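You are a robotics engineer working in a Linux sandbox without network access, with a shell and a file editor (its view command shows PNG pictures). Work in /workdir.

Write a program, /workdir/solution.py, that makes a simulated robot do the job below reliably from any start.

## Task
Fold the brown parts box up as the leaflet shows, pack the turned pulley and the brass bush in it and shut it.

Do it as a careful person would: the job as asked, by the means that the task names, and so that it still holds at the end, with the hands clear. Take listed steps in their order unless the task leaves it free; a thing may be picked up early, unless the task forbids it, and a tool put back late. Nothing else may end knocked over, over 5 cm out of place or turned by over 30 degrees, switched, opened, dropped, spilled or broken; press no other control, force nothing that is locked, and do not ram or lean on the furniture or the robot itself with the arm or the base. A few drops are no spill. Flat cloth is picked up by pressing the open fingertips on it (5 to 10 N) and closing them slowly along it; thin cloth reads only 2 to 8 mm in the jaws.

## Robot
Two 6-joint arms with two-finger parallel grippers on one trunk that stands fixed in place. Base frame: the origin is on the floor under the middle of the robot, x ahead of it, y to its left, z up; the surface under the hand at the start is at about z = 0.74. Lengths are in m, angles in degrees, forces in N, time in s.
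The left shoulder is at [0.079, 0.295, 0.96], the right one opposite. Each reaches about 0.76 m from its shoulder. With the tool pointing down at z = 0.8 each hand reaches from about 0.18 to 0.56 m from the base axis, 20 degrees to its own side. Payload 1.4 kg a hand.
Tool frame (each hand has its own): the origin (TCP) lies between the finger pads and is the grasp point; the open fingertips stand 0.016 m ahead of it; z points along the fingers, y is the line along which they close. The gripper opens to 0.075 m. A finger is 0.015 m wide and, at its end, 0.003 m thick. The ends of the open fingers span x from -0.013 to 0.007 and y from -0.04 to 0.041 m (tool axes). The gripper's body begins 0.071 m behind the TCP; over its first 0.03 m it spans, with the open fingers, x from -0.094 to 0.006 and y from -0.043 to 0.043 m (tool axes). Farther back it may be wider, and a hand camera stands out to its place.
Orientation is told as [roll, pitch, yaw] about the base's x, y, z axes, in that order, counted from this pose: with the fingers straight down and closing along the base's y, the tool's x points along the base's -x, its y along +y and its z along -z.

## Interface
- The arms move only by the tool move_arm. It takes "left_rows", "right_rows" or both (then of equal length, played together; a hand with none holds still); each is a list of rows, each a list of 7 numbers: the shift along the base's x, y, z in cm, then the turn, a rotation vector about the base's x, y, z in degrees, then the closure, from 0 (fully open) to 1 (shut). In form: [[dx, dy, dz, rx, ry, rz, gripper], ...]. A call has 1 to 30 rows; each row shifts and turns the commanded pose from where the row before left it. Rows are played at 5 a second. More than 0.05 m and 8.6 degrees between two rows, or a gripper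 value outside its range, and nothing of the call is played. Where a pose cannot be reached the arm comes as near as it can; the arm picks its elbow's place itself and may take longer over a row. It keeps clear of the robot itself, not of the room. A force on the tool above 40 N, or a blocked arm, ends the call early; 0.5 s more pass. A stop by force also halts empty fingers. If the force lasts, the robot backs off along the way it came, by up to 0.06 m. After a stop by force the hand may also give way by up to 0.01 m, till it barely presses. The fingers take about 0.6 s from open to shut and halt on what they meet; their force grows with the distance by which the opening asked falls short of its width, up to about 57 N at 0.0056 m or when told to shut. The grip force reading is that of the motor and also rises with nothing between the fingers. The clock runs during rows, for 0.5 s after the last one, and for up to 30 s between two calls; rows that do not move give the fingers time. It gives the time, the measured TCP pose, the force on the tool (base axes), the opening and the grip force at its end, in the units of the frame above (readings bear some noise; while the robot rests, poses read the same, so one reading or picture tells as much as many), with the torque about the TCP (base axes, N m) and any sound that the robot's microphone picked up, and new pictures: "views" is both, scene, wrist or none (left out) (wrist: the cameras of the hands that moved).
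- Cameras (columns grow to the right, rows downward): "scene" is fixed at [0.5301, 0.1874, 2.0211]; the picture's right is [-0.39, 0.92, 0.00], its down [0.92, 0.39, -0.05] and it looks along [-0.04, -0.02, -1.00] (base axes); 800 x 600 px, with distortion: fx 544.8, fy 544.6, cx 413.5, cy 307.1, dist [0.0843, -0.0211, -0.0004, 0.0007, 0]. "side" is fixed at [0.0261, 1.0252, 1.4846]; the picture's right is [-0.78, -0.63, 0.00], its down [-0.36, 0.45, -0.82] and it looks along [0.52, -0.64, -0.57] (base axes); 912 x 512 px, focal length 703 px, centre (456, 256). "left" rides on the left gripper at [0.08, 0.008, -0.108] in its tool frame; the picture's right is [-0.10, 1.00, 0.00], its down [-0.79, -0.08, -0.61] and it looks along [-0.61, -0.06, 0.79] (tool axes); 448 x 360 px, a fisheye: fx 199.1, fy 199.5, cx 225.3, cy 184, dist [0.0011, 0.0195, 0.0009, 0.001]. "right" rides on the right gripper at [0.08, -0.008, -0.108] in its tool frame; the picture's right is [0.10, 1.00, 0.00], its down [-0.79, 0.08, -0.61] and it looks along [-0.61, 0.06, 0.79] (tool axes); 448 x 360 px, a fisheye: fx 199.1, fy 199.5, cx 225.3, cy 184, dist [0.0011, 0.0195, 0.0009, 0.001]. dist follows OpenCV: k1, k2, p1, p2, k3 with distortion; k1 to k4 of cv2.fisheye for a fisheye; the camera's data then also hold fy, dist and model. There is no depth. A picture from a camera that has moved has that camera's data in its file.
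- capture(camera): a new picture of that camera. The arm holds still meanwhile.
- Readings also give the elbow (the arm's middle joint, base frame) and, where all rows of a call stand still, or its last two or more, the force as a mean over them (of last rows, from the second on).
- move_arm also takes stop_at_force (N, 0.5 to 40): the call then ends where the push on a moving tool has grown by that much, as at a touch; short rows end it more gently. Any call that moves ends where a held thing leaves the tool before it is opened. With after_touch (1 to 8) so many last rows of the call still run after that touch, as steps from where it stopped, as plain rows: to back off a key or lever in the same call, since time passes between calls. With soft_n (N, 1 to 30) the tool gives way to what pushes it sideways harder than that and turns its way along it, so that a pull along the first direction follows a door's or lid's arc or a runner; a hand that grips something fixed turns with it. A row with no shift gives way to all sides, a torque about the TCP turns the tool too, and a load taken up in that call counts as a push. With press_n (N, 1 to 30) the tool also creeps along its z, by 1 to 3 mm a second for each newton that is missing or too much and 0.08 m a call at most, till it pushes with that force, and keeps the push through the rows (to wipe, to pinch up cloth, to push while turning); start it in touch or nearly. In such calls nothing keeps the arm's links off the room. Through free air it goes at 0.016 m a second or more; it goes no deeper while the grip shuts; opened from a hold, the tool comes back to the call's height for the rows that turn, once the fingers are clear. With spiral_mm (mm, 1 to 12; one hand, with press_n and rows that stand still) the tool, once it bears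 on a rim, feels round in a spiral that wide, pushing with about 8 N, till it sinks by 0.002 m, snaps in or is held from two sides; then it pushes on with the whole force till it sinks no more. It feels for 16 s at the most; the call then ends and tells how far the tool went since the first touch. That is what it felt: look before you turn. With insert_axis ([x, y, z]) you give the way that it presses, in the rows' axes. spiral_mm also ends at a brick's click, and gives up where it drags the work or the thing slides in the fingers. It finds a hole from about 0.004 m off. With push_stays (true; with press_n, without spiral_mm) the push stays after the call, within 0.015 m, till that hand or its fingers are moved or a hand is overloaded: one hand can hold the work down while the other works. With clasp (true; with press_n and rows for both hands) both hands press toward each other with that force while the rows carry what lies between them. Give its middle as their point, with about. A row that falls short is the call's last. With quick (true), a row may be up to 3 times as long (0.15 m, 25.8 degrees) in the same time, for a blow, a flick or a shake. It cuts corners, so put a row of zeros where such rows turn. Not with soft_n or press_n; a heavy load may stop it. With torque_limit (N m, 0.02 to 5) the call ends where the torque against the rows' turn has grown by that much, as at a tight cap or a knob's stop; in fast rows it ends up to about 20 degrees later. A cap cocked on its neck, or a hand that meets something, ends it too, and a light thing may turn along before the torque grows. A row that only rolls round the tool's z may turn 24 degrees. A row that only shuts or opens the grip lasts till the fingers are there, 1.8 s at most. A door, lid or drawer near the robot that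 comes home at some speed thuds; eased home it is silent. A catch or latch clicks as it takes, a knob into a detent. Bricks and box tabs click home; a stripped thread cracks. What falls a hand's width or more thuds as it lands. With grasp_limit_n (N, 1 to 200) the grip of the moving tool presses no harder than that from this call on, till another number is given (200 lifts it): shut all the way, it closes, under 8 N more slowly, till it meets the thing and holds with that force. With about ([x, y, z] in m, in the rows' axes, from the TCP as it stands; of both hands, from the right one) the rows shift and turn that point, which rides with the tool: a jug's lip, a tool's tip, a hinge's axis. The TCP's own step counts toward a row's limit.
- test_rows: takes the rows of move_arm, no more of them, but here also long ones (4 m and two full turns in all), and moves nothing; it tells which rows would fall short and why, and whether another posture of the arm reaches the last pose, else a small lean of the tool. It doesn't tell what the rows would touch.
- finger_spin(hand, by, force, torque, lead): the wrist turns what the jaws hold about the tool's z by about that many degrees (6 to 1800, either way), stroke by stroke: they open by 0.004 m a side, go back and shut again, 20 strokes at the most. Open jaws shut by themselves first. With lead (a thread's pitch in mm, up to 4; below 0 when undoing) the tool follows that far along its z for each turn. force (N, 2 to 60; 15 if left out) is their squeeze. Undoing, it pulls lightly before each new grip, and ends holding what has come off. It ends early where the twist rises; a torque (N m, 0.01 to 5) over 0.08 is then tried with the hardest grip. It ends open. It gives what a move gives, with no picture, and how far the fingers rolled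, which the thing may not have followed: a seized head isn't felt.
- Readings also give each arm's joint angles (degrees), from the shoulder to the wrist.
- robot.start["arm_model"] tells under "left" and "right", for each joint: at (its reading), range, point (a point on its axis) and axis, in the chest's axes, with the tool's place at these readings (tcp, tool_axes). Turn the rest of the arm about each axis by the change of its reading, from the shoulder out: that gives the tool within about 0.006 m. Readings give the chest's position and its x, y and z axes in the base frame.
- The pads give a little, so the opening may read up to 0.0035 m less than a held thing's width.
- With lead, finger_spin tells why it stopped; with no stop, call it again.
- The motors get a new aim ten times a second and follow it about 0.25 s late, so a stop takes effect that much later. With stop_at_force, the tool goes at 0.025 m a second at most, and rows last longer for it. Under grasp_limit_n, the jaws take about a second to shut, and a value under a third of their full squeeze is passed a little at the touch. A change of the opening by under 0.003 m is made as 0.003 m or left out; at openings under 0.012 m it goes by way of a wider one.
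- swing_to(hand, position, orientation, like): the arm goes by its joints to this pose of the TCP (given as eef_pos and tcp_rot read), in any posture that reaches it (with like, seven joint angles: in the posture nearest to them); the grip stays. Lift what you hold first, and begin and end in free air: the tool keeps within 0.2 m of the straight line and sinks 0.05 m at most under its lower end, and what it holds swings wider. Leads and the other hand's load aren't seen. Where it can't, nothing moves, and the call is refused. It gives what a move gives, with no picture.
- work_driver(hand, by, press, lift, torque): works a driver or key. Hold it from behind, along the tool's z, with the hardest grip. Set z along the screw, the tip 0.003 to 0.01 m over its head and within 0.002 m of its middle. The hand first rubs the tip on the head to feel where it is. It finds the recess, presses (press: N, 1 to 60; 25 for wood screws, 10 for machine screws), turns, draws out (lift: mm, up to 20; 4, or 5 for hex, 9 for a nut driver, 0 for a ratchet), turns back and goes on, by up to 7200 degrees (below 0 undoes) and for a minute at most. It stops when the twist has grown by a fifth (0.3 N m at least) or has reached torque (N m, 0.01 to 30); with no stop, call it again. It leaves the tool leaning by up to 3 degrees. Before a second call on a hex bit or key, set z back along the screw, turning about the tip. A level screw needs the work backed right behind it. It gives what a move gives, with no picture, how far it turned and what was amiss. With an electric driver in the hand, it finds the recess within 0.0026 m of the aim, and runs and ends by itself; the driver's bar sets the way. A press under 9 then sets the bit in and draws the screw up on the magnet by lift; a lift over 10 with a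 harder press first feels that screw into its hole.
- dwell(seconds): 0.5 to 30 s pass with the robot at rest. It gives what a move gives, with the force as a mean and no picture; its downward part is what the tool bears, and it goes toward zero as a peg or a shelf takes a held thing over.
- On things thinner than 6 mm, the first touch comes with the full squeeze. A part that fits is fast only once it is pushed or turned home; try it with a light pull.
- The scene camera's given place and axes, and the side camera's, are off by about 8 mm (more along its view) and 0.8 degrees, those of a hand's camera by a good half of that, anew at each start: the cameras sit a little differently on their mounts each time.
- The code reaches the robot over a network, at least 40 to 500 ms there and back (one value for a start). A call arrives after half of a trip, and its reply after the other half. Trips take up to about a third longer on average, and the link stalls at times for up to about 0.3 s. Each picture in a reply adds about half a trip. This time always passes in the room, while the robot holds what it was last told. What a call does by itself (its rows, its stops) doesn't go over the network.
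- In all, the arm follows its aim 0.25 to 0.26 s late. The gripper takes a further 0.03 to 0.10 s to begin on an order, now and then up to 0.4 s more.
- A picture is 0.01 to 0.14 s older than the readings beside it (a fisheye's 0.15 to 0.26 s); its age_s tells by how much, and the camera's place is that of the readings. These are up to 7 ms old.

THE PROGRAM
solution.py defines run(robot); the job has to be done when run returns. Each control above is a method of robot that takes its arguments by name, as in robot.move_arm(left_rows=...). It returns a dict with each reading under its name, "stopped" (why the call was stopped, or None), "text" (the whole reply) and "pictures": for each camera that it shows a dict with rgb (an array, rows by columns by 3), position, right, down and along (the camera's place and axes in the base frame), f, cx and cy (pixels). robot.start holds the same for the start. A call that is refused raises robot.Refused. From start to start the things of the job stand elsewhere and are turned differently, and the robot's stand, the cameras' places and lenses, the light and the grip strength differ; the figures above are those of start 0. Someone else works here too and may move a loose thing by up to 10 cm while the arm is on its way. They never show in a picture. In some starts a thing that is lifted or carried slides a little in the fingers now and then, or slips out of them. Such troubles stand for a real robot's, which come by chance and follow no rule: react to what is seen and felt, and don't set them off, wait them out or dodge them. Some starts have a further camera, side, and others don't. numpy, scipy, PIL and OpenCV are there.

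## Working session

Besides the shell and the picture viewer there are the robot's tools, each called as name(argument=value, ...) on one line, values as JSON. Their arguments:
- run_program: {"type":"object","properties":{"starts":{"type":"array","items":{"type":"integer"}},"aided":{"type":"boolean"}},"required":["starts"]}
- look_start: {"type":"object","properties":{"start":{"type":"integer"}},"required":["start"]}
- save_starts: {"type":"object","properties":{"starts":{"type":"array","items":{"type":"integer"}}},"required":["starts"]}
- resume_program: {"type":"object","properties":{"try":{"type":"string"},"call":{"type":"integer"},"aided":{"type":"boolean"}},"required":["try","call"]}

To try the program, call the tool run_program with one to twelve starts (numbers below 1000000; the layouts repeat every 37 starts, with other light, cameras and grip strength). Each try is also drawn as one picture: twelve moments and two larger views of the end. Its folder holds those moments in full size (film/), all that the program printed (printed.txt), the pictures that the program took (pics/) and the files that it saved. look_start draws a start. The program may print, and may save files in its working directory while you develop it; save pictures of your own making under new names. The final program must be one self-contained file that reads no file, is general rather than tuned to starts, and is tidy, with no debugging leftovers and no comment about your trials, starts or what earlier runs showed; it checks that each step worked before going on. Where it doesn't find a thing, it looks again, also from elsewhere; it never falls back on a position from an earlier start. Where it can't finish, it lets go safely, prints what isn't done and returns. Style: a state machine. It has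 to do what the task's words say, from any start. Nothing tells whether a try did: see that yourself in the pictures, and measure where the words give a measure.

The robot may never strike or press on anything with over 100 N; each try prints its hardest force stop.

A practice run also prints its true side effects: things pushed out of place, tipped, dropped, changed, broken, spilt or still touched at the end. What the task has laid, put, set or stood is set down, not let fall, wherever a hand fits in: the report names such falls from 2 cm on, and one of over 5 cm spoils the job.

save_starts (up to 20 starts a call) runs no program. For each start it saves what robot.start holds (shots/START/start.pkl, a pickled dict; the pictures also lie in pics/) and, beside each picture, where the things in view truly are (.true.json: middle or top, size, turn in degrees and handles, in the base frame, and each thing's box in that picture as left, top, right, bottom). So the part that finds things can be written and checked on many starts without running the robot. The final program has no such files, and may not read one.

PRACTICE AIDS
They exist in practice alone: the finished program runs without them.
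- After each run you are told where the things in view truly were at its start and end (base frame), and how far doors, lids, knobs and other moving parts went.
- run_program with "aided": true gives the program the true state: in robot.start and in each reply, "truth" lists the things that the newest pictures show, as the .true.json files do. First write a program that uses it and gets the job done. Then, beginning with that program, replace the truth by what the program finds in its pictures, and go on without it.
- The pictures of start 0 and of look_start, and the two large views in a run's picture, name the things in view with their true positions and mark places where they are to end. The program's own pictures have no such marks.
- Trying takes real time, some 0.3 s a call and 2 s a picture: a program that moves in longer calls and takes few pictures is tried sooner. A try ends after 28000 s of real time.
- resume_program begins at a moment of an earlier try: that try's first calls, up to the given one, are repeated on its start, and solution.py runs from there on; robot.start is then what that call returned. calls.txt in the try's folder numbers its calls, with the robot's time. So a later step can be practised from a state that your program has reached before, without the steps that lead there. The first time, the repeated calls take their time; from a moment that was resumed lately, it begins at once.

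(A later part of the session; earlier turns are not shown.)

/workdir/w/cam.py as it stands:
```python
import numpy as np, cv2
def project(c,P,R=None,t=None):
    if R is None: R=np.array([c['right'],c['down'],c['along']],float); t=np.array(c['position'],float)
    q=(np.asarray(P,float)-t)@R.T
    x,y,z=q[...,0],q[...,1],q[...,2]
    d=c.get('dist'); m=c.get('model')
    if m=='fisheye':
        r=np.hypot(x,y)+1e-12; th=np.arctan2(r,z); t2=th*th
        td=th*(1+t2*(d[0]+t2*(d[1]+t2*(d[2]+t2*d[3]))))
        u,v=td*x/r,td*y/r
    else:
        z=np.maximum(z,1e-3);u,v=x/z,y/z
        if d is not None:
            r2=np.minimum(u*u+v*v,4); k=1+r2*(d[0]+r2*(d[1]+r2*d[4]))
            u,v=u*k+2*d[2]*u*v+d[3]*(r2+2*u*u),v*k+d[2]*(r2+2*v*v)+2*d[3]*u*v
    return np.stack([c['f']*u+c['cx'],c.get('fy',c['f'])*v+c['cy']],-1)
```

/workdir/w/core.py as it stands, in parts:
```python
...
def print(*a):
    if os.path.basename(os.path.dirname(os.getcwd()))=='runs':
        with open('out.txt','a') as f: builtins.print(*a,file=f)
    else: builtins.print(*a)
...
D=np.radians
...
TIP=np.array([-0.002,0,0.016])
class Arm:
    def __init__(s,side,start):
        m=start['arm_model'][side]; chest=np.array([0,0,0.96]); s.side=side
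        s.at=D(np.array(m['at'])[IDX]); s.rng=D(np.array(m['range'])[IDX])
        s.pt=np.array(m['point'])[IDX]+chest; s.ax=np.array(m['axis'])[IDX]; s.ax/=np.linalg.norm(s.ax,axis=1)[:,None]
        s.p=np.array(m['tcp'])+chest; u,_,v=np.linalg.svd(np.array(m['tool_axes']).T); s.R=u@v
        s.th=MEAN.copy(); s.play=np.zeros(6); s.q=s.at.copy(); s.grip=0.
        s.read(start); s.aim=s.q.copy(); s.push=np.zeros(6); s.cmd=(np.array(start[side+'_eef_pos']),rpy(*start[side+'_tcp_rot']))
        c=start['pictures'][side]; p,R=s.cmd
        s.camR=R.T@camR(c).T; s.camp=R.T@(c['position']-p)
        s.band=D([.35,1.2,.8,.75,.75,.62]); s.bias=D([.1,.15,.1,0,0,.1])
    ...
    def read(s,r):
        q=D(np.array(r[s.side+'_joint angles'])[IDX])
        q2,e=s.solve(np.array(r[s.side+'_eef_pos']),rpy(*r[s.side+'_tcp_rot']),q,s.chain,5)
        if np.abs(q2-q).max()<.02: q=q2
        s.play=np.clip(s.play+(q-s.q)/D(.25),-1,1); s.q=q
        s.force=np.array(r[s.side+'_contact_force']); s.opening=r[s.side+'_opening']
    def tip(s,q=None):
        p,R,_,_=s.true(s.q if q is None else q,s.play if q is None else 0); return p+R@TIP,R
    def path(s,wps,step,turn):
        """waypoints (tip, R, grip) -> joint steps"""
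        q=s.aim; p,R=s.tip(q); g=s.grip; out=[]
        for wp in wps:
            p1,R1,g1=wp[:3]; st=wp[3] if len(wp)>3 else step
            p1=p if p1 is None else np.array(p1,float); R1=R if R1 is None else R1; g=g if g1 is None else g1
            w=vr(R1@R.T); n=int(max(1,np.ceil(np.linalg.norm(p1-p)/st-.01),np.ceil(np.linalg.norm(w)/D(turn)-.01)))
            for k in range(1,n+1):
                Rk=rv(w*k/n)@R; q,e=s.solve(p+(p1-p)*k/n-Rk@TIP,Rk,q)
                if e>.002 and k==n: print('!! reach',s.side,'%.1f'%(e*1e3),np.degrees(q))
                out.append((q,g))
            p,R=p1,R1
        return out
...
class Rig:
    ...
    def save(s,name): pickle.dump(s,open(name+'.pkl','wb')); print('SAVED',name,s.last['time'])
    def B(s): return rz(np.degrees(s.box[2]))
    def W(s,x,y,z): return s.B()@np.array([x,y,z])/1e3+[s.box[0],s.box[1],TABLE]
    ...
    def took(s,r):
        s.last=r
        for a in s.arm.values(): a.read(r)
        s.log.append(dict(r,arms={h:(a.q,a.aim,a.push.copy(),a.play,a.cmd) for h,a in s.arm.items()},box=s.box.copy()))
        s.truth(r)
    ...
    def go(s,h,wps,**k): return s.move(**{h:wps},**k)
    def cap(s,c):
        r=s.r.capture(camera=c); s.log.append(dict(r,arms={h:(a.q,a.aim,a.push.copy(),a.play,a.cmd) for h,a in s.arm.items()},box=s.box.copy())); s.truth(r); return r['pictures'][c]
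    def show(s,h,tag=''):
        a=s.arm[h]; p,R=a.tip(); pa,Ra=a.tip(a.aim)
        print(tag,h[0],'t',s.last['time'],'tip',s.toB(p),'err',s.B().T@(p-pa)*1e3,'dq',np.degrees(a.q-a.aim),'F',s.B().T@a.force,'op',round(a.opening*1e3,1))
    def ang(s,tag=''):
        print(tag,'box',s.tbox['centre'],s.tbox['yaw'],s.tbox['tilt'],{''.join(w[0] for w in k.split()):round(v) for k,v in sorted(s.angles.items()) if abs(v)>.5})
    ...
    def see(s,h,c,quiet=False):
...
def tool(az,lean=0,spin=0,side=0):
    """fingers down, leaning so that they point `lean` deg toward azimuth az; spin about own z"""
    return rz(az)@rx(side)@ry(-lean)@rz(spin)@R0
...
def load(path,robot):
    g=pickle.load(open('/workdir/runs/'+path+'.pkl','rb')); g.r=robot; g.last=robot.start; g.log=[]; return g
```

View /workdir/w/m.png

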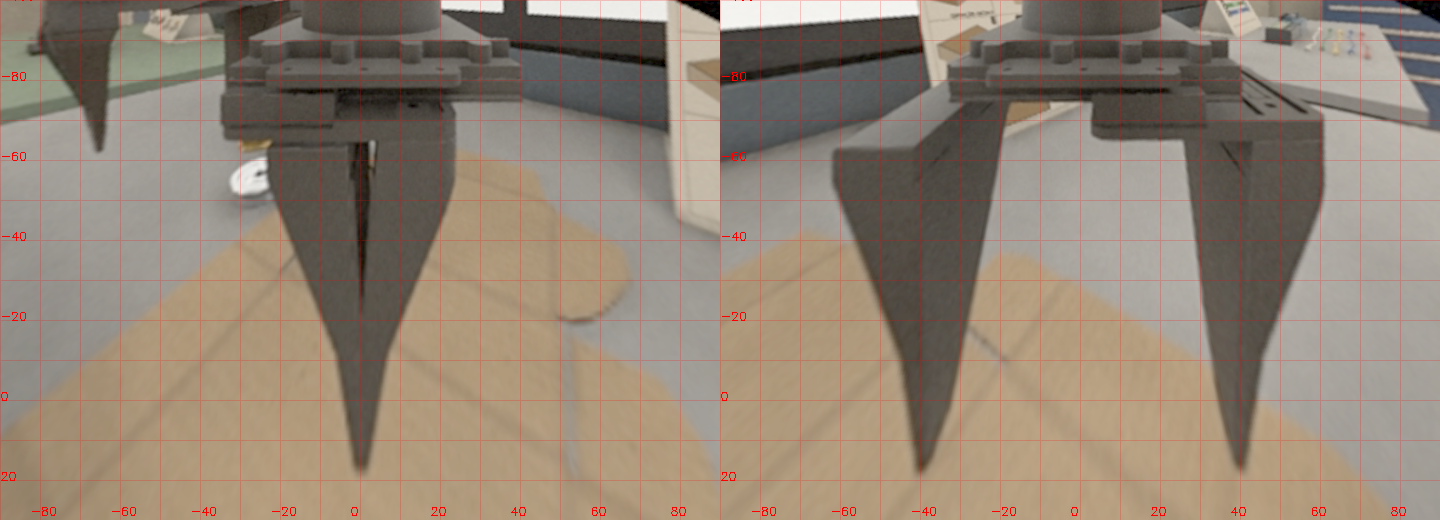

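```bash
cd /workdir; grep -n "66.0 s" runs/005_start10/calls.txt; tail -3 runs/005_start10/calls.txt; cat >> w/core.py <<'E'
def bt(g,az=90,lean=0,spin=0,side=0):
    """tool() in box axes"""
    return g.B()@tool(az,lean,spin,side)
def press(g,h,x,y,R,depth=12,z=3):
    g.go(h,[(g.W(x,y,z+40),R,1),(g.W(x,y,z+3),R,1,.012),(g.W(x,y,z-depth),R,1,.005)],rest=1); g.show(h,'press')
E
cat > solution.py <<'E'
import sys,os
sys.path.insert(0,'/workdir/w')
from core import *
def run(robot):
    g=load('005_start10/cal',robot)
    press(g,'right',55,0,bt(g,90,0,0,20))
    R=bt(g,90,0,0,-40)
    r=g.go('left',[(g.W(-168,0,40),R,1),(g.W(-168,0,10),R,1,.01)],rest=2,views='wrist'); g.show('left'); g.see('left',r['pictures']['left'])
    for z in (4,2,0,-2):
        g.go('left',[(g.W(-165,0,z),R,1,.005)],rest=1); g.show('left')
    for x in (-155,-150,-145,-140,-135,-130):
        g.go('left',[(g.W(x,0,-2),R,1,.005)],rest=1); g.show('left'); g.ang()
    g.cap('left')
    for x,z in [(-130,4),(-130,10),(-128,20),(-122,30),(-112,38),(-100,42),(-88,42),(-75,42)]:
        g.go('left',[(g.W(x,0,z),R,1,.005)],rest=1); g.show('left'); g.ang()
    g.cap('left');g.cap('side')
    g.go('left',[(g.W(-150,0,70),R,1,.01)],rest=1); g.show('left'); g.ang()
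    for i in range(3):
        g.took(robot.dwell(seconds=5)); g.ang()
    g.cap('side');g.ang()
E
```

```text
20:20 66.0 s move_arm
50 94.3 s capture
51 94.5 s capture
52 94.8 s capture
```

resume_program(try="005_start10", call=20, aided=true)

```text
start 10: the program ran to its end; ended at 117 s after 28 calls; force stops 0; side effects: pk box is still touched; picture: runs/007_start10/film.png
truly, at the start (base frame, m): brown parts box middle [0.341, 0.069, 0.741], turned -101.0 degrees; turned pulley middle [0.417, -0.137, 0.748], turned 157.0 degrees; brown parts box inside top [0.343, 0.068, 0.743], turned -101.0 degrees; brass bush middle [0.46, -0.23, 0.749], turned 157.0 degrees; brown parts box right back ear middle [0.405, -0.066, 0.741], turned to 0.0 degrees (shut 90.0, open 0.0); brown parts box right side middle [0.319, -0.05, 0.741], turned to -0.0 degrees (shut 90.0, open 0.0); brown parts box front wall middle [0.252, 0.085, 0.741], turned to -0.0 degrees (shut 90.0, open 0.0); brown parts box left side middle [0.364, 0.187, 0.741], turned to -0.0 degrees (shut 90.0, open 0.0); brown parts box wall top middle [0.22, 0.091, 0.741], turned to -0.0 degrees (shut 90.0, open 0.0); brown parts box left front ear middle [0.277, 0.203, 0.741], turned to -0.0 degrees (shut 90.0, open 0.0); brown parts box right lid wing middle [0.498, -0.07, 0.741], turned to 0.0 degrees (shut 90.0, open 0.0); brown parts box right front ear middle [0.233, -0.034, 0.741], turned to -0.0 degrees (shut 90.0, open 0.0); brown parts box back wall middle [0.431, 0.052, 0.741], turned to -0.0 degrees (shut 90.0, open 0.0); brown parts box inner wall middle [0.189, 0.097, 0.741], turned to -0.0 degrees (shut 90.0, open 0.0); brown parts box left back ear middle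 [0.45, 0.171, 0.741], turned to 0.0 degrees (shut 90.0, open 0.0); brown parts box lid middle [0.515, 0.036, 0.741], turned to -0.0 degrees (shut 90.0, open 0.0)
truly, at the end (base frame, m): brown parts box middle [0.342, 0.074, 0.741], turned -101.0 degrees; turned pulley middle [0.417, -0.137, 0.748], turned 157.0 degrees; brown parts box inside top [0.344, 0.073, 0.743], turned -101.0 degrees; brass bush middle [0.46, -0.23, 0.749], turned 157.0 degrees; brown parts box right side middle [0.32, -0.045, 0.742], turned to 0.0 degrees (shut 90.0, open 0.0); brown parts box left side middle [0.364, 0.192, 0.742], turned to 0.0 degrees (shut 90.0, open 0.0); brown parts box right front ear middle [0.234, -0.029, 0.742], turned to 0.0 degrees (shut 90.0, open 0.0); brown parts box right back ear middle [0.406, -0.061, 0.742], turned to 0.0 degrees (shut 90.0, open 0.0); brown parts box front wall middle [0.253, 0.091, 0.742], turned to 0.0 degrees (shut 90.0, open 0.0); brown parts box back wall middle [0.431, 0.057, 0.741], turned to 0.0 degrees (shut 90.0, open 0.0); brown parts box left back ear middle [0.45, 0.176, 0.742], turned to 0.0 degrees (shut 90.0, open 0.0); brown parts box left front ear middle [0.278, 0.208, 0.742], turned to 0.0 degrees (shut 90.0, open 0.0); brown parts box wall top middle [0.221, 0.096, 0.742], turned to -0.0 degrees (shut 90.0, open 0.0); brown parts box inner wall middle [0.19, 0.102, 0.742], turned to -0.0 degrees (shut 90.0, open 0.0); brown parts box right lid wing middle [0.498, -0.065, 0.742], turned to 0.0 degrees (shut 90.0, open 0.0); brown parts box lid middle [0.515, 0.041, 0.742], turned to -0.0 degrees (shut 90.0, open 0.0)
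truly, parts that move: brown parts box right back ear turns from 90 (shut) to 0 (open) degrees: 0 at the start, 0 to 0 on the way, 0 at the end; brown parts box right side turns from 90 (shut) to 0 (open) degrees: -0 at the start, -0 to -0 on the way, 0 at the end; brown parts box front wall turns from 90 (shut) to 0 (open) degrees: -0 at the start, -0 to -0 on the way, 0 at the end; brown parts box left side turns from 90 (shut) to 0 (open) degrees: -0 at the start, -0 to -0 on the way, 0 at the end; brown parts box wall top turns from 90 (shut) to 0 (open) degrees: -0 at the start, -0 to -0 on the way, -0 at the end; brown parts box left front ear turns from 90 (shut) to 0 (open) degrees: -0 at the start, -0 to -0 on the way, 0 at the end; brown parts box right lid wing turns from 90 (shut) to 0 (open) degrees: 0 at the start, 0 to 0 on the way, 0 at the end; brown parts box right front ear turns from 90 (shut) to 0 (open) degrees: -0 at the start, -0 to -0 on the way, 0 at the end
```

```bash
/workdir/w/o
```

```text
== runs/007_start10
press r t 70.7 tip [54.2  1.4  2.4] err [-0.8  1.4 11.4] dq [-0.  -1.5 -0.4  1.7 -0.5 -0.1] F [ 2.6 -0.5  7.6] op 0.0
 l t 73.8 tip [-167.7   -4.3    8.3] err [ 0.3 -4.3 -1.7] dq [-0.1  0.   0.7 -0.3  0.3 -0.1] F [ 0.3 -1.3  1.4] op 0.0
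see l 148 innov at tip [ 5.2  1.1 -1.6] [-0.1 -0.3 -0.1] chi 32.2
 l t 75.2 tip [-164.7   -3.3    2.7] err [ 0.3 -3.3 -1.3] dq [-0.   0.1  0.5 -0.2  0.1 -0. ] F [ 0.3 -0.6  0.6] op 0.0
 l t 76.3 tip [-164.9   -3.4    2.4] err [ 0.1 -3.4  0.4] dq [-0.1 -0.1  0.5  0.1  0.1 -0.1] F [ 0.4 -0.3  2.7] op 0.0
 l t 77.4 tip [-164.7   -3.4    2.2] err [ 0.3 -3.4  2.2] dq [-0.  -0.4  0.5  0.4  0.1 -0. ] F [-0.4 -1.5  3.6] op 0.0
 l t 78.4 tip [-164.8   -2.9    2.1] err [ 0.2 -2.9  4.1] dq [-0.  -0.7  0.4  0.7  0.1 -0.1] F [-1.1 -0.6  4.2] op 0.0
 l t 79.7 tip [-161.9   -1.2    2. ] err [-6.9 -1.2  4. ] dq [-0.9 -0.6 -0.4  1.3  0.5 -0. ] F [-3.5 -0.2  3.1] op 0.0
 box [0.342, 0.073, 0.741] -101.0 0 {}
 l t 80.8 tip [-158.1    0.4    2. ] err [-8.1  0.4  4. ] dq [-1.  -0.6 -0.6  1.3  0.6 -0.4] F [-5.3  0.4  5.1] op 0.0
 box [0.342, 0.073, 0.741] -101.0 0 {}
 l t 81.8 tip [-153.9    2.5    1.9] err [-8.9  2.5  3.9] dq [-1.  -0.6 -0.7  1.1  0.6 -0.4] F [-5.8  2.4  3.8] op 0.0
 box [0.342, 0.073, 0.741] -101.0 0 {}
 l t 82.9 tip [-150.7    3.1    2. ] err [-10.7   3.1   4. ] dq [-1.2 -0.8 -0.7  1.   0.8 -0.6] F [-6.   1.1  3.5] op 0.0
 box [0.342, 0.073, 0.741] -101.0 0 {}
 l t 84.0 tip [-149.5    3.7    2.2] err [-14.5   3.7   4.2] dq [-1.7 -0.9 -0.8  1.2  1.3 -0.9] F [-7.   1.2  4.3] op 0.0
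 box [0.342, 0.073, 0.741] -101.0 0 {}
 l t 85.0 tip [-148.9    4.1    2.4] err [-18.9   4.1   4.4] dq [-2.1 -1.2 -0.8  1.3  2.3 -1. ] F [-8.6  1.1  4.6] op 0.0
 box [0.342, 0.073, 0.741] -101.0 0 {}
 l t 86.5 tip [-148.6    2.7    3.2] err [-18.6   2.7  -0.8] dq [-2.1 -0.7 -0.3  0.1  2.4 -0.9] F [-7.1  1.7  0.5] op 0.0
 box [0.342, 0.073, 0.741] -101.0 0 {}
 l t 87.8 tip [-146.6    4.3    5.8] err [-16.6   4.3  -4.2] dq [-1.4 -0.3 -0.4 -0.6  2.9 -0.7] F [-7.2  1.5  1.8] op 0.0
 box [0.342, 0.073, 0.741] -101.0 0 {}
 l t 89.2 tip [-130.1   -0.3   17.4] err [-2.1 -0.3 -2.6] dq [-0.1  0.2  0.  -0.2  0.2  0. ] F [-0.2  1.3 -0.8] op 0.0
 box [0.342, 0.073, 0.741] -101.0 0 {}
 l t 90.7 tip [-125.2    0.2   27.4] err [-3.2  0.2 -2.6] dq [-0.3  0.2 -0.  -0.2  0.2 -0.1] F [-1.2  1.7 -0.4] op 0.0
 box [0.342, 0.073, 0.741] -101.0 0 {}
 l t 92.2 tip [-114.7   -0.2   35.5] err [-2.7 -0.2 -2.5] dq [-0.2  0.3 -0.1 -0.   0.2 -0.3] F [-1.5  2.1 -0.7] op 0.0
 box [0.342, 0.073, 0.741] -101.0 0 {}
 l t 93.6 tip [-103.    -0.1   39.4] err [-3.  -0.1 -2.6] dq [-0.2  0.4 -0.3  0.1  0.2 -0.4] F [-0.8  1.9 -0.3] op 0.0
 box [0.342, 0.073, 0.741] -101.0 0 {}
 l t 95.1 tip [-90.7   0.5  39.7] err [-2.7  0.5 -2.3] dq [-0.1  0.3 -0.4  0.1  0.4 -0.3] F [-0.   1.2 -0.5] op 0.0
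 box [0.342, 0.073, 0.741] -101.0 0 {}
 l t 96.6 tip [-77.7  -0.2  40. ] err [-2.7 -0.2 -2. ] dq [-0.1  0.2 -0.3  0.2  0.4 -0.2] F [-0.4  1.6 -0.8] op 0.0
 box [0.342, 0.073, 0.741] -101.0 0 {}
 l t 99.5 tip [-149.9    2.2   69.7] err [ 0.1  2.3 -0.3] dq [-0.1  0.  -0.1 -0.4 -0.1 -0.1] F [ 0.9 -1.8  0.4] op 0.0
 box [0.342, 0.073, 0.741] -101.0 0 {}
 box [0.342, 0.074, 0.741] -101.0 0 {}
 box [0.342, 0.074, 0.741] -101.0 0 {}
 box [0.342, 0.074, 0.741] -101.0 0 {}
 box [0.342, 0.074, 0.741] -101.0 0 {}
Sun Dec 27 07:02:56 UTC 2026
```

```bash
cd /workdir; ls runs/007_start10/pics runs/007_start10/film; python3 -c "
import cv2,numpy as np,glob
fs=sorted(glob.glob('runs/007_start10/pics/*_left.png'))[-3:]
ims=[cv2.resize(cv2.imread(f)[90:230,150:300],None,fx=3.5,fy=3.5,interpolation=cv2.INTER_CUBIC) for f in fs]
cv2.imwrite('w/m.png',((np.hstack(ims)/255.)**.7*255).astype(np.uint8))
"
```

```text
runs/007_start10/film:
00_0s.png
01_14s.png
02_22s.png
03_34s.png
04_49s.png
05_55s.png
06_71s.png
07_76s.png
08_88s.png
09_100s.png
10_105s.png
11_117s.png

runs/007_start10/pics:
033_left.json
033_left.png
046_left.json
046_left.png
057_left.json
057_left.png
058_side.json
058_side.png
066_side.json
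066_side.png
```

View /workdir/w/m.png

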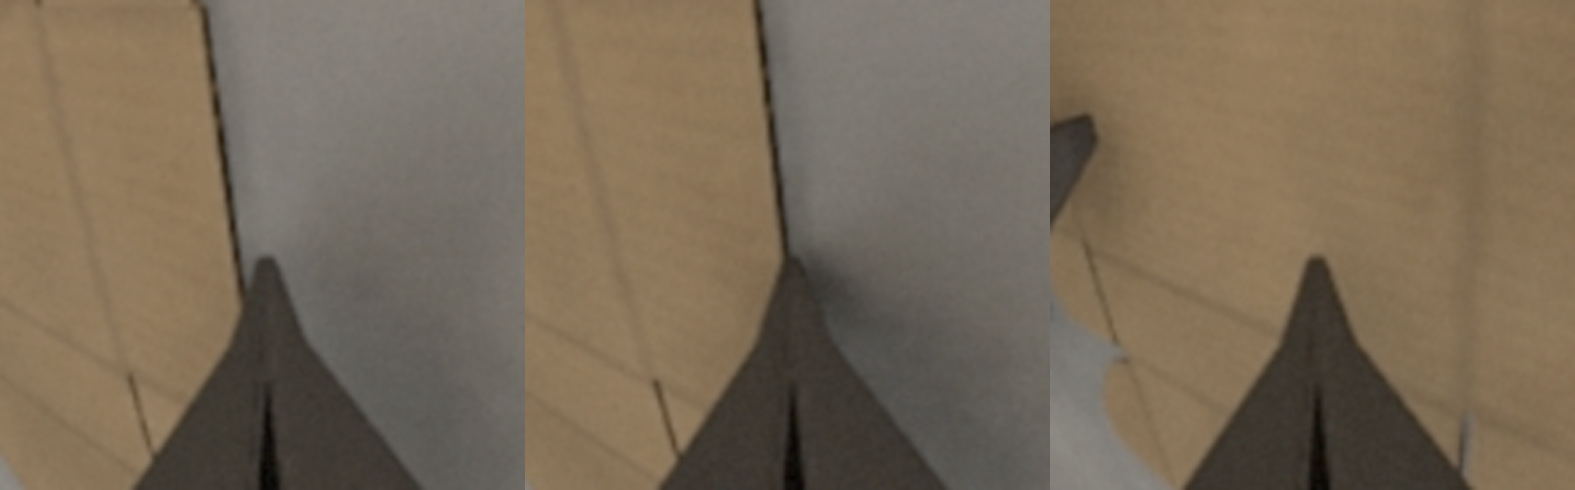

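```bash
cd /workdir; python3 - <<'E'
s=open('/workdir/w/core.py').read()
s=s.replace("return p+R@TIP,R","return p+R@s.point,R").replace("k/n-Rk@TIP","k/n-Rk@s.point").replace("class Arm:\n","class Arm:\n    point=TIP\n")
s+='''
def finger(sign,grip): return TIP+[0,sign*.0376*(1-grip),0]
'''
open('/workdir/w/core.py','w').write(s)
E
cat > solution.py <<'E'
import sys,os
sys.path.insert(0,'/workdir/w')
from core import *
def run(robot):
    g=load('005_start10/cal',robot)
    press(g,'right',60,0,bt(g,90,0,0,10),16)
    g.P[-3:,-3:]+=np.diag([.01,.01,.03])**2
    r=g.go('left',[(g.W(-140,0,50),bt(g,90,0,0,-20),1)],rest=3,views='wrist'); g.see('left',r['pictures']['left']); g.ang(); g.save('pressed')
    for lean,grip in [(45,.7),(30,.7),(15,.5),(10,1),(22,1)]:
        print('lean',lean,grip)
        R=bt(g,90,0,0,-lean); g.arm['left'].point=finger(1,grip)
        g.go('left',[(g.W(-160,0,40),R,grip),(g.W(-158,0,8),R,grip,.01),(g.W(-155,0,0),R,grip,.004),(g.W(-135,0,0),R,grip,.004)],rest=1); g.show('left'); g.ang()
        for x,z in [(-135,4),(-135,10),(-132,20)]:
            g.go('left',[(g.W(x,0,z),R,grip,.003)],rest=1); g.show('left'); g.ang()
        if g.angles['left side']>5: break
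        g.go('left',[(g.W(-160,0,40),R,grip)])
    for x,z in [(-122,30),(-112,38),(-100,42),(-88,42),(-75,42)]:
        g.go('left',[(g.W(x,0,z),R,grip,.005)],rest=1); g.show('left'); g.ang()
    g.cap('left');g.cap('side')
    g.go('left',[(g.W(-150,0,70),R,grip,.01)],rest=1); g.show('left'); g.ang()
    for i in range(3):
        g.took(robot.dwell(seconds=5)); g.ang()
    g.cap('side');g.ang()
E
```

```text
(no output)
```

resume_program(try="005_start10", call=20, aided=true)

```text
start 10: the program ran to its end; ended at 148 s after 39 calls; force stops 0; side effects: pk box is still touched; picture: runs/008_start10/film.png
truly, at the start (base frame, m): brown parts box middle [0.341, 0.069, 0.741], turned -101.0 degrees; turned pulley middle [0.417, -0.137, 0.748], turned 157.0 degrees; brown parts box inside top [0.343, 0.068, 0.743], turned -101.0 degrees; brass bush middle [0.46, -0.23, 0.749], turned 157.0 degrees; brown parts box right back ear middle [0.405, -0.066, 0.741], turned to 0.0 degrees (shut 90.0, open 0.0); brown parts box right side middle [0.319, -0.05, 0.741], turned to -0.0 degrees (shut 90.0, open 0.0); brown parts box front wall middle [0.252, 0.085, 0.741], turned to -0.0 degrees (shut 90.0, open 0.0); brown parts box left side middle [0.364, 0.187, 0.741], turned to -0.0 degrees (shut 90.0, open 0.0); brown parts box wall top middle [0.22, 0.091, 0.741], turned to -0.0 degrees (shut 90.0, open 0.0); brown parts box left front ear middle [0.277, 0.203, 0.741], turned to -0.0 degrees (shut 90.0, open 0.0); brown parts box right lid wing middle [0.498, -0.07, 0.741], turned to 0.0 degrees (shut 90.0, open 0.0); brown parts box right front ear middle [0.233, -0.034, 0.741], turned to -0.0 degrees (shut 90.0, open 0.0); brown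 parts box back wall middle [0.431, 0.052, 0.741], turned to -0.0 degrees (shut 90.0, open 0.0); brown parts box inner wall middle [0.189, 0.097, 0.741], turned to -0.0 degrees (shut 90.0, open 0.0); brown parts box left back ear middle [0.45, 0.171, 0.741], turned to 0.0 degrees (shut 90.0, open 0.0); brown parts box lid middle [0.515, 0.036, 0.741], turned to -0.0 degrees (shut 90.0, open 0.0)
truly, at the end (base frame, m): brown parts box middle [0.341, 0.07, 0.741], turned -101.0 degrees; turned pulley middle [0.417, -0.137, 0.748], turned 157.0 degrees; brown parts box inside top [0.343, 0.07, 0.743], turned -101.0 degrees; brass bush middle [0.46, -0.23, 0.749], turned 157.0 degrees; brown parts box right side middle [0.319, -0.048, 0.742], turned to 0.0 degrees (shut 90.0, open 0.0); brown parts box left side middle [0.364, 0.189, 0.742], turned to 1.1 degrees (shut 90.0, open 0.0); brown parts box right front ear middle [0.233, -0.032, 0.742], turned to -0.0 degrees (shut 90.0, open 0.0); brown parts box right back ear middle [0.405, -0.064, 0.742], turned to 0.0 degrees (shut 90.0, open 0.0); brown parts box front wall middle [0.252, 0.087, 0.742], turned to 0.0 degrees (shut 90.0, open 0.0); brown parts box back wall middle [0.431, 0.053, 0.741], turned to 0.0 degrees (shut 90.0, open 0.0); brown parts box left back ear middle [0.45, 0.172, 0.742], turned to 0.0 degrees (shut 90.0, open 0.0); brown parts box left front ear middle [0.278, 0.205, 0.742], turned to 0.0 degrees (shut 90.0, open 0.0); brown parts box wall top middle [0.22, 0.093, 0.742], turned to -0.0 degrees (shut 90.0, open 0.0); brown parts box inner wall middle [0.189, 0.099, 0.742], turned to -0.0 degrees (shut 90.0, open 0.0); brown parts box right lid wing middle [0.497, -0.069, 0.741],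 turned to 0.0 degrees (shut 90.0, open 0.0); brown parts box lid middle [0.515, 0.038, 0.742], turned to -0.0 degrees (shut 90.0, open 0.0)
truly, parts that move: brown parts box right back ear turns from 90 (shut) to 0 (open) degrees: 0 at the start, 0 to 0 on the way, 0 at the end; brown parts box right side turns from 90 (shut) to 0 (open) degrees: -0 at the start, -0 to -0 on the way, 0 at the end; brown parts box front wall turns from 90 (shut) to 0 (open) degrees: -0 at the start, -0 to -0 on the way, 0 at the end; brown parts box left side turns from 90 (shut) to 0 (open) degrees: -0 at the start, -0 to 7.2 on the way, 1.1 at the end; brown parts box wall top turns from 90 (shut) to 0 (open) degrees: -0 at the start, -0 to -0 on the way, -0 at the end; brown parts box left front ear turns from 90 (shut) to 0 (open) degrees: -0 at the start, -0 to -0 on the way, 0 at the end; brown parts box right lid wing turns from 90 (shut) to 0 (open) degrees: 0 at the start, 0 to 0 on the way, 0 at the end; brown parts box right front ear turns from 90 (shut) to 0 (open) degrees: -0 at the start, -0 to -0 on the way, -0 at the end
```

```bash
/workdir/w/o
```

```text
== runs/008_start10
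press r t 70.9 tip [62.   0.9  2. ] err [ 2.   0.9 15. ] dq [-0.  -2.1 -0.   2.3  0.1 -0.1] F [ 3.  -0.4  9.7] op 0.0
see l 274 innov at tip [-0.5 -0.1  0.4] [ 0.1  0.1 -0. ] chi 1.1
 box [0.341, 0.069, 0.741] -101.0 0 {}
SAVED pressed 73.6
lean 45 0.7
 l t 77.9 tip [-146.4    6.3    3.4] err [-11.4   6.3   3.4] dq [-1.4 -0.8 -0.5 -0.1  0.9 -0.4] F [-7.   1.3  2.4] op 22.1
 box [0.341, 0.069, 0.741] -101.0 0 {}
 l t 79.2 tip [-146.1    4.6    3.6] err [-11.1   4.6  -0.4] dq [-1.4 -0.4 -0.2 -0.6  1.1 -0.4] F [-5.8  1.3  0.5] op 22.1
 box [0.341, 0.069, 0.741] -101.0 0 {}
 l t 80.4 tip [-138.6    2.     8.1] err [-3.6  2.  -1.9] dq [-0.2 -0.1 -0.1 -0.4  0.5 -0. ] F [-0.2  1.  -1.3] op 22.1
 box [0.341, 0.069, 0.741] -101.0 0 {}
 l t 82.1 tip [-135.1   -0.2   17.6] err [-3.1 -0.2 -2.4] dq [-0.3  0.2  0.1 -0.2  0.2 -0. ] F [-0.5  1.  -0.1] op 22.1
 box [0.341, 0.069, 0.741] -101.0 0 {}
lean 30 0.7
 l t 87.0 tip [-147.6    1.6    1.9] err [-12.6   1.6   1.9] dq [-1.4 -0.7 -0.1  0.3  1.4 -0.8] F [-5.5  0.5  2.9] op 22.1
 box [0.341, 0.069, 0.741] -101.0 0 {}
 l t 88.3 tip [-147.8    1.9    2.1] err [-12.8   1.9  -1.9] dq [-1.1 -0.1 -0.1  0.1  1.8 -0.9] F [-5.3  1.  -1.2] op 22.4
 box [0.341, 0.069, 0.741] -101.0 0 {}
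 l t 89.6 tip [-138.8    1.1    8.8] err [-3.8  1.1 -1.2] dq [-0.3  0.1 -0.1  0.1  0.3 -0.4] F [-0.   0.2 -1.2] op 22.1
 box [0.341, 0.069, 0.741] -101.0 0 {'ls': 1}
 l t 91.2 tip [-135.1    1.4   18.5] err [-3.1  1.4 -1.5] dq [-0.3  0.3 -0.4  0.2  0.1 -0.1] F [-0.6 -0.4 -1. ] op 22.1
 box [0.341, 0.069, 0.741] -101.0 0 {'ls': 1}
lean 15 0.5
 l t 96.2 tip [-148.5    0.8    1.2] err [-13.5   0.8   1.2] dq [-1.  -0.1 -0.3  0.6  2.2 -0.8] F [-3.1  1.1  0.4] op 37.2
 box [0.341, 0.069, 0.741] -101.0 0 {'ls': 1}
 l t 97.5 tip [-148.2    0.4    1.6] err [-13.2   0.4  -2.4] dq [-0.9  0.4 -0.1  0.2  2.4 -0.8] F [-2.6  0.3 -1.3] op 37.2
 box [0.341, 0.069, 0.741] -101.0 0 {'ls': 1}
 l t 98.7 tip [-148.     1.4    7.6] err [-13.    1.4  -2.4] dq [-0.8  0.5 -0.6  0.6  2.4 -0.8] F [-2.8  1.5 -1.9] op 37.2
 box [0.341, 0.069, 0.741] -101.0 0 {'ls': 7}
 l t 100.4 tip [-138.     2.1   19.2] err [-6.   2.1 -0.8] dq [-0.3 -0.  -0.1 -0.1  1.  -0.4] F [-0.2  0.7 -1.2] op 37.0
 box [0.341, 0.069, 0.741] -101.0 0 {}
lean 10 1
 l t 105.0 tip [-150.1    0.3    1.2] err [-15.1   0.3   1.2] dq [-1.1 -0.1 -0.4  0.8  2.5 -1. ] F [-4.2  1.7  2.1] op 0.0
 box [0.341, 0.069, 0.741] -101.0 0 {}
 l t 106.2 tip [-150.3    0.2    1.7] err [-15.3   0.2  -2.3] dq [-1.1  0.4 -0.2  0.3  2.6 -1. ] F [-4.1 -0.1 -2.5] op 0.0
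 box [0.341, 0.069, 0.741] -101.0 0 {}
 l t 107.5 tip [-146.5    0.7    8.1] err [-11.5   0.7  -1.9] dq [-0.7  0.2 -0.2  0.3  2.  -0.6] F [-0.7  0.2 -1.7] op 0.0
 box [0.341, 0.069, 0.741] -101.0 0 {}
 l t 109.2 tip [-136.9    1.3   18.7] err [-4.9  1.3 -1.3] dq [-0.2  0.2 -0.3  0.2  0.8 -0.2] F [-0.7  0.2 -0.2] op 0.0
 box [0.341, 0.069, 0.741] -101.0 0 {}
lean 22 1
 l t 113.9 tip [-149.1    0.8    1.3] err [-14.1   0.8   1.3] dq [-1.3 -0.4 -0.4  0.8  2.1 -1.3] F [-5.4  0.7  2.5] op 0.0
 box [0.341, 0.07, 0.741] -101.0 0 {}
 l t 115.2 tip [-149.     0.3    1.7] err [-14.    0.3  -2.3] dq [-1.2  0.1 -0.2  0.2  2.3 -1.3] F [-5.1  1.3 -1.9] op 0.0
 box [0.341, 0.07, 0.741] -101.0 0 {}
 l t 116.4 tip [-136.6    1.3    9.5] err [-1.6  1.3 -0.5] dq [ 0.1  0.1 -0.3  0.2  0.3 -0.4] F [-0.1 -0.7 -1. ] op 0.0
 box [0.341, 0.07, 0.741] -101.0 0 {'ls': 1}
 l t 118.1 tip [-135.     1.5   19.2] err [-3.   1.5 -0.8] dq [-0.2  0.1 -0.3  0.2  0.1 -0.4] F [-0.5 -0.9 -0.6] op 0.0
 box [0.341, 0.07, 0.741] -101.0 0 {'ls': 1}
 l t 121.6 tip [-124.4   -1.    29.5] err [-2.4 -1.  -0.5] dq [-0.2 -0.1  0.3 -0.3  0.  -0.2] F [-0.8 -0.2  0.9] op 0.0
 box [0.341, 0.07, 0.741] -101.0 0 {'ls': 1}
 l t 123.1 tip [-114.2   -2.6   36.1] err [-2.2 -2.6 -1.9] dq [-0.2  0.1  0.3  0.3 -0.  -0.1] F [ 0.   0.3 -0.5] op 0.0
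 box [0.341, 0.07, 0.741] -101.0 0 {'ls': 1}
 l t 124.6 tip [-101.8   -2.4   40.3] err [-1.8 -2.4 -1.7] dq [-0.1  0.2  0.2  0.3 -0.1 -0.2] F [ 0.3  1.  -0.5] op 0.0
 box [0.341, 0.07, 0.741] -101.0 0 {'ls': 1}
 l t 126.0 tip [-89.3  -1.9  41.4] err [-1.3 -1.9 -0.6] dq [-0.1  0.   0.1  0.1 -0.1 -0.2] F [-0.7  1.6 -1.1] op 0.0
 box [0.341, 0.07, 0.741] -101.0 0 {'ls': 1}
 l t 127.5 tip [-77.5  -0.4  41.5] err [-2.5 -0.4 -0.5] dq [-0.3  0.   0.  -0.  -0.2 -0.3] F [0.1 2.  0. ] op 0.0
 box [0.341, 0.07, 0.741] -101.0 0 {'ls': 1}
 l t 130.5 tip [-150.8    1.4   69.9] err [-0.8  1.4 -0.1] dq [-0.3  0.1 -0.3  0.2  0.1 -0.2] F [ 0.4 -1.9 -1.5] op 0.0
 box [0.341, 0.07, 0.741] -101.0 0 {'ls': 1}
 box [0.341, 0.07, 0.741] -101.0 0 {'ls': 1}
 box [0.341, 0.07, 0.741] -101.0 0 {'ls': 1}
 box [0.341, 0.07, 0.741] -101.0 0 {'ls': 1}
 box [0.341, 0.07, 0.741] -101.0 0 {'ls': 1}
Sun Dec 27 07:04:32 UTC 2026
```

```bash
cd /workdir; grep " 73.6 s" runs/008_start10/calls.txt; cat > solution.py <<'E'
import sys,os
sys.path.insert(0,'/workdir/w')
from core import *
def run(robot):
    g=load('008_start10/pressed',robot)
    for lean,grip,pen in [(18,.5,25)]:
        print('lean',lean,grip)
        R=bt(g,90,0,0,-lean); g.arm['left'].point=finger(1,grip)
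        g.go('left',[(g.W(-160,0,40),R,grip),(g.W(-158,0,8),R,grip,.01),(g.W(-155,0,0),R,grip,.004),(g.W(-149+pen,0,0),R,grip,.004)],rest=1); g.show('left'); g.ang()
        for th in (4,8,12,16,22,30,40,50):
            g.go('left',[(g.W(-91.5-58*np.cos(D(th))+pen*min(1,np.cos(D(th))**2),0,58*np.sin(D(th))),R,grip,.003)],rest=1); g.show('left'); g.ang()
    g.cap('left')
    g.go('left',[(g.W(-170,0,40),R,grip,.01)],rest=1); g.show('left'); g.ang()
    for i in range(2):
        g.took(robot.dwell(seconds=5)); g.ang()
    g.cap('side');g.ang()
E
```

```text
22 73.6 s move_arm
```

resume_program(try="008_start10", call=22, aided=true)

```text
start 10: the program ran to its end; ended at 102 s after 14 calls; force stops 0; side effects: pk box is still touched; picture: runs/009_start10/film.png
truly, at the start (base frame, m): brown parts box middle [0.341, 0.069, 0.741], turned -101.0 degrees; turned pulley middle [0.417, -0.137, 0.748], turned 157.0 degrees; brown parts box inside top [0.343, 0.068, 0.743], turned -101.0 degrees; brass bush middle [0.46, -0.23, 0.749], turned 157.0 degrees; brown parts box right back ear middle [0.405, -0.066, 0.741], turned to 0.0 degrees (shut 90.0, open 0.0); brown parts box right side middle [0.319, -0.05, 0.741], turned to -0.0 degrees (shut 90.0, open 0.0); brown parts box front wall middle [0.252, 0.085, 0.741], turned to -0.0 degrees (shut 90.0, open 0.0); brown parts box left side middle [0.364, 0.187, 0.741], turned to -0.0 degrees (shut 90.0, open 0.0); brown parts box wall top middle [0.22, 0.091, 0.741], turned to -0.0 degrees (shut 90.0, open 0.0); brown parts box left front ear middle [0.277, 0.203, 0.741], turned to -0.0 degrees (shut 90.0, open 0.0); brown parts box right lid wing middle [0.498, -0.07, 0.741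], turned to 0.0 degrees (shut 90.0, open 0.0); brown parts box right front ear middle [0.233, -0.034, 0.741], turned to -0.0 degrees (shut 90.0, open 0.0); brown parts box back wall middle [0.431, 0.052, 0.741], turned to -0.0 degrees (shut 90.0, open 0.0); brown parts box inner wall middle [0.189, 0.097, 0.741], turned to -0.0 degrees (shut 90.0, open 0.0); brown parts box left back ear middle [0.45, 0.171, 0.741], turned to 0.0 degrees (shut 90.0, open 0.0); brown parts box lid middle [0.515, 0.036, 0.741], turned to -0.0 degrees (shut 90.0, open 0.0)
truly, at the end (base frame, m): brown parts box middle [0.341, 0.069, 0.741], turned -101.0 degrees; turned pulley middle [0.417, -0.137, 0.748], turned 157.0 degrees; brown parts box inside top [0.343, 0.069, 0.743], turned -101.0 degrees; brass bush middle [0.46, -0.23, 0.749], turned 157.0 degrees; brown parts box right side middle [0.319, -0.049, 0.742], turned to 0.0 degrees (shut 90.0, open 0.0); brown parts box left side middle [0.364, 0.188, 0.742], turned to 0.0 degrees (shut 90.0, open 0.0); brown parts box right front ear middle [0.233, -0.033, 0.742], turned to 0.0 degrees (shut 90.0, open 0.0); brown parts box right back ear middle [0.405, -0.065, 0.742], turned to 0.0 degrees (shut 90.0, open 0.0); brown parts box left front ear middle [0.278, 0.204, 0.742], turned to 0.0 degrees (shut 90.0, open 0.0); brown parts box front wall middle [0.252, 0.086, 0.742], turned to 0.0 degrees (shut 90.0, open 0.0); brown parts box left back ear middle [0.45, 0.171, 0.742], turned to 0.0 degrees (shut 90.0, open 0.0); brown parts box back wall middle [0.431, 0.052, 0.741], turned to 0.0 degrees (shut 90.0, open 0.0); brown parts box wall top middle [0.22, 0.092, 0.742], turned to -0.0 degrees (shut 90.0, open 0.0); brown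 parts box inner wall middle [0.189, 0.098, 0.742], turned to -0.0 degrees (shut 90.0, open 0.0); brown parts box right lid wing middle [0.497, -0.07, 0.741], turned to 0.0 degrees (shut 90.0, open 0.0); brown parts box lid middle [0.515, 0.037, 0.742], turned to -0.0 degrees (shut 90.0, open 0.0)
truly, parts that move: brown parts box right back ear turns from 90 (shut) to 0 (open) degrees: 0 at the start, 0 to 0 on the way, 0 at the end; brown parts box right side turns from 90 (shut) to 0 (open) degrees: -0 at the start, -0 to -0 on the way, 0 at the end; brown parts box front wall turns from 90 (shut) to 0 (open) degrees: -0 at the start, -0 to -0 on the way, 0 at the end; brown parts box left side turns from 90 (shut) to 0 (open) degrees: -0 at the start, -0 to 8.9 on the way, 0 at the end; brown parts box wall top turns from 90 (shut) to 0 (open) degrees: -0 at the start, -0 to -0 on the way, -0 at the end; brown parts box left front ear turns from 90 (shut) to 0 (open) degrees: -0 at the start, -0 to -0 on the way, 0 at the end; brown parts box right lid wing turns from 90 (shut) to 0 (open) degrees: 0 at the start, 0 to 0 on the way, 0 at the end; brown parts box right front ear turns from 90 (shut) to 0 (open) degrees: -0 at the start, -0 to -0 on the way, 0 at the end
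```

```bash
/workdir/w/o
```

```text
== runs/009_start10
lean 18 0.5
 l t 77.8 tip [-146.2    1.2    1.7] err [-22.2   1.2   1.7] dq [-1.4 -0.5 -0.2  0.8  4.3 -1.2] F [-6.3  1.1  1.4] op 38.4
 box [0.341, 0.069, 0.741] -101.0 0 {}
 l t 79.0 tip [-146.6    1.1    1.9] err [-22.2   1.1  -2.2] dq [-1.3  0.1 -0.1  0.3  4.4 -1.2] F [-5.3  0.1 -1.8] op 38.6
 box [0.341, 0.069, 0.741] -101.0 0 {}
 l t 80.3 tip [-146.5    1.6    4.2] err [-22.1   1.6  -3.9] dq [-1.3  0.4 -0.3  0.3  4.4 -1.2] F [-5.5 -0.1 -1.7] op 38.4
 box [0.341, 0.069, 0.741] -101.0 0 {'ls': 3}
 l t 81.6 tip [-146.6    1.2    6.6] err [-22.2   1.2  -5.5] dq [-1.3  0.5 -0.1  0.   4.4 -1.2] F [-3.7  0.2 -1.6] op 38.4
 box [0.341, 0.069, 0.741] -101.0 0 {'ls': 6}
 l t 82.8 tip [-146.3    1.4   10.1] err [-22.1   1.4  -5.9] dq [-1.3  0.5 -0.1 -0.1  4.3 -1.3] F [-3.6  0.4 -1.9] op 38.4
 box [0.341, 0.069, 0.741] -101.0 0 {'ls': 9}
 l t 84.1 tip [-128.1    1.5   21.1] err [-4.3  1.5 -0.6] dq [-0.2 -0.1  0.1 -0.1  0.6 -0.3] F [ 0.2 -0.3 -0.9] op 38.1
 box [0.341, 0.069, 0.741] -101.0 0 {}
 l t 85.6 tip [-127.6    1.6   27.2] err [-4.6  1.6 -1.8] dq [-0.3  0.1  0.1 -0.3  0.5 -0.2] F [ 0.2 -1.2 -0.6] op 38.1
 box [0.341, 0.069, 0.741] -101.0 0 {}
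 l t 87.0 tip [-126.4    1.1   36.2] err [-5.1  1.1 -1.1] dq [-0.4 -0.   0.  -0.   0.5 -0.3] F [-0.3 -1.2  0.2] op 38.1
 box [0.341, 0.069, 0.741] -101.0 0 {}
 l t 88.5 tip [-122.8    1.4   43. ] err [-4.4  1.4 -1.4] dq [-0.3  0.1 -0.  -0.1  0.5 -0.2] F [-0.9 -0.2 -0.6] op 38.1
 box [0.341, 0.069, 0.741] -101.0 0 {}
 l t 90.8 tip [-171.9   -0.1   39.2] err [-1.9 -0.1 -0.8] dq [-0.1  0.1  0.   0.   0.6  0.1] F [-0.5 -1.8 -0.3] op 38.1
 box [0.341, 0.069, 0.741] -101.0 0 {}
 box [0.341, 0.069, 0.741] -101.0 0 {}
 box [0.341, 0.069, 0.741] -101.0 0 {}
 box [0.341, 0.069, 0.741] -101.0 0 {}
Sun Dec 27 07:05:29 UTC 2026
```

```bash
cd /workdir; cat > solution.py <<'E'
import sys,os
sys.path.insert(0,'/workdir/w')
from core import *
def run(robot):
    g=load('008_start10/pressed',robot); a=g.arm['left']
    g.go('right',[(g.W(60,0,-26),None,1,.005)],rest=1); g.show('right')
    for lean,grip,pen in [(8,.5,45),(18,.5,45),(30,.5,45)]:
        print('lean',lean,grip,pen)
        R=bt(g,90,0,0,-lean); a.point=finger(1,grip)
        g.go('left',[(g.W(-160,0,40),R,grip),(g.W(-158,0,8),R,grip,.01),(g.W(-155,0,0),R,grip,.004),(g.W(-149+pen,0,0),R,grip,.006)],rest=1); g.show('left'); g.ang()
        for th in (8,12,16,20,25,30,40,50):
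            g.go('left',[(g.W(-91.5-58*np.cos(D(th))+pen*min(1,np.cos(D(th))**2),0,58*np.sin(D(th))),R,grip,.003)],rest=0); g.show('left',g.angles['left side'])
            if th>8 and g.angles['left side']<3: break
        g.go('left',[(g.W(-170,0,40),R,grip,.01)]); g.ang()
        if g.angles['left side']>5: break
    g.cap('side');g.ang()
E
```

```text
(no output)
```

resume_program(try="008_start10", call=22, aided=true)

```text
start 10: the program ran to its end; ended at 103 s after 19 calls; force stops 0; side effects: pk box is still touched; picture: runs/010_start10/film.png
truly, at the start (base frame, m): brown parts box middle [0.341, 0.069, 0.741], turned -101.0 degrees; turned pulley middle [0.417, -0.137, 0.748], turned 157.0 degrees; brown parts box inside top [0.343, 0.068, 0.743], turned -101.0 degrees; brass bush middle [0.46, -0.23, 0.749], turned 157.0 degrees; brown parts box right back ear middle [0.405, -0.066, 0.741], turned to 0.0 degrees (shut 90.0, open 0.0); brown parts box right side middle [0.319, -0.05, 0.741], turned to -0.0 degrees (shut 90.0, open 0.0); brown parts box front wall middle [0.252, 0.085, 0.741], turned to -0.0 degrees (shut 90.0, open 0.0); brown parts box left side middle [0.364, 0.187, 0.741], turned to -0.0 degrees (shut 90.0, open 0.0); brown parts box wall top middle [0.22, 0.091, 0.741], turned to -0.0 degrees (shut 90.0, open 0.0); brown parts box left front ear middle [0.277, 0.203, 0.741], turned to -0.0 degrees (shut 90.0, open 0.0); brown parts box right lid wing middle [0.498, -0.07, 0.741], turned to 0.0 degrees (shut 90.0, open 0.0); brown parts box right front ear middle [0.233, -0.034, 0.741], turned to -0.0 degrees (shut 90.0, open 0.0); brown parts box back wall middle [0.431, 0.052, 0.741], turned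 to -0.0 degrees (shut 90.0, open 0.0); brown parts box inner wall middle [0.189, 0.097, 0.741], turned to -0.0 degrees (shut 90.0, open 0.0); brown parts box left back ear middle [0.45, 0.171, 0.741], turned to 0.0 degrees (shut 90.0, open 0.0); brown parts box lid middle [0.515, 0.036, 0.741], turned to -0.0 degrees (shut 90.0, open 0.0)
truly, at the end (base frame, m): brown parts box middle [0.341, 0.069, 0.741], turned -101.0 degrees; turned pulley middle [0.417, -0.137, 0.748], turned 157.0 degrees; brown parts box inside top [0.343, 0.069, 0.743], turned -101.0 degrees; brass bush middle [0.46, -0.23, 0.749], turned 157.0 degrees; brown parts box right side middle [0.319, -0.049, 0.742], turned to 0.1 degrees (shut 90.0, open 0.0); brown parts box left side middle [0.363, 0.187, 0.75], turned to 16.9 degrees (shut 90.0, open 0.0); brown parts box right front ear middle [0.233, -0.033, 0.742], turned to 0.0 degrees (shut 90.0, open 0.0); brown parts box right back ear middle [0.405, -0.065, 0.742], turned to 0.1 degrees (shut 90.0, open 0.0); brown parts box left front ear middle [0.277, 0.203, 0.75], turned to -0.0 degrees (shut 90.0, open 0.0); brown parts box left back ear middle [0.45, 0.17, 0.75], turned to 0.0 degrees (shut 90.0, open 0.0); brown parts box front wall middle [0.252, 0.086, 0.742], turned to 0.0 degrees (shut 90.0, open 0.0); brown parts box back wall middle [0.431, 0.052, 0.741], turned to 0.0 degrees (shut 90.0, open 0.0); brown parts box wall top middle [0.22, 0.092, 0.742], turned to -0.0 degrees (shut 90.0, open 0.0); brown parts box inner wall middle [0.189, 0.098, 0.742], turned to -0.0 degrees (shut 90.0, open 0.0); brown parts box right lid wing middle [0.497, -0.07, 0.741], turned to 0.0 degrees (shut 90.0, open 0.0); brown parts box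 lid middle [0.515, 0.037, 0.742], turned to -0.0 degrees (shut 90.0, open 0.0)
truly, parts that move: brown parts box right back ear turns from 90 (shut) to 0 (open) degrees: 0 at the start, 0 to 0.1 on the way, 0.1 at the end; brown parts box right side turns from 90 (shut) to 0 (open) degrees: -0 at the start, -0 to 0.1 on the way, 0.1 at the end; brown parts box front wall turns from 90 (shut) to 0 (open) degrees: -0 at the start, -0 to -0 on the way, 0 at the end; brown parts box left side turns from 90 (shut) to 0 (open) degrees: -0 at the start, -0 to 43 on the way, 16.9 at the end; brown parts box wall top turns from 90 (shut) to 0 (open) degrees: -0 at the start, -0 to -0 on the way, -0 at the end; brown parts box left front ear turns from 90 (shut) to 0 (open) degrees: -0 at the start, -0 to -0 on the way, -0 at the end; brown parts box right lid wing turns from 90 (shut) to 0 (open) degrees: 0 at the start, 0 to 0 on the way, 0 at the end; brown parts box right front ear turns from 90 (shut) to 0 (open) degrees: -0 at the start, -0 to -0 on the way, 0 at the end
```

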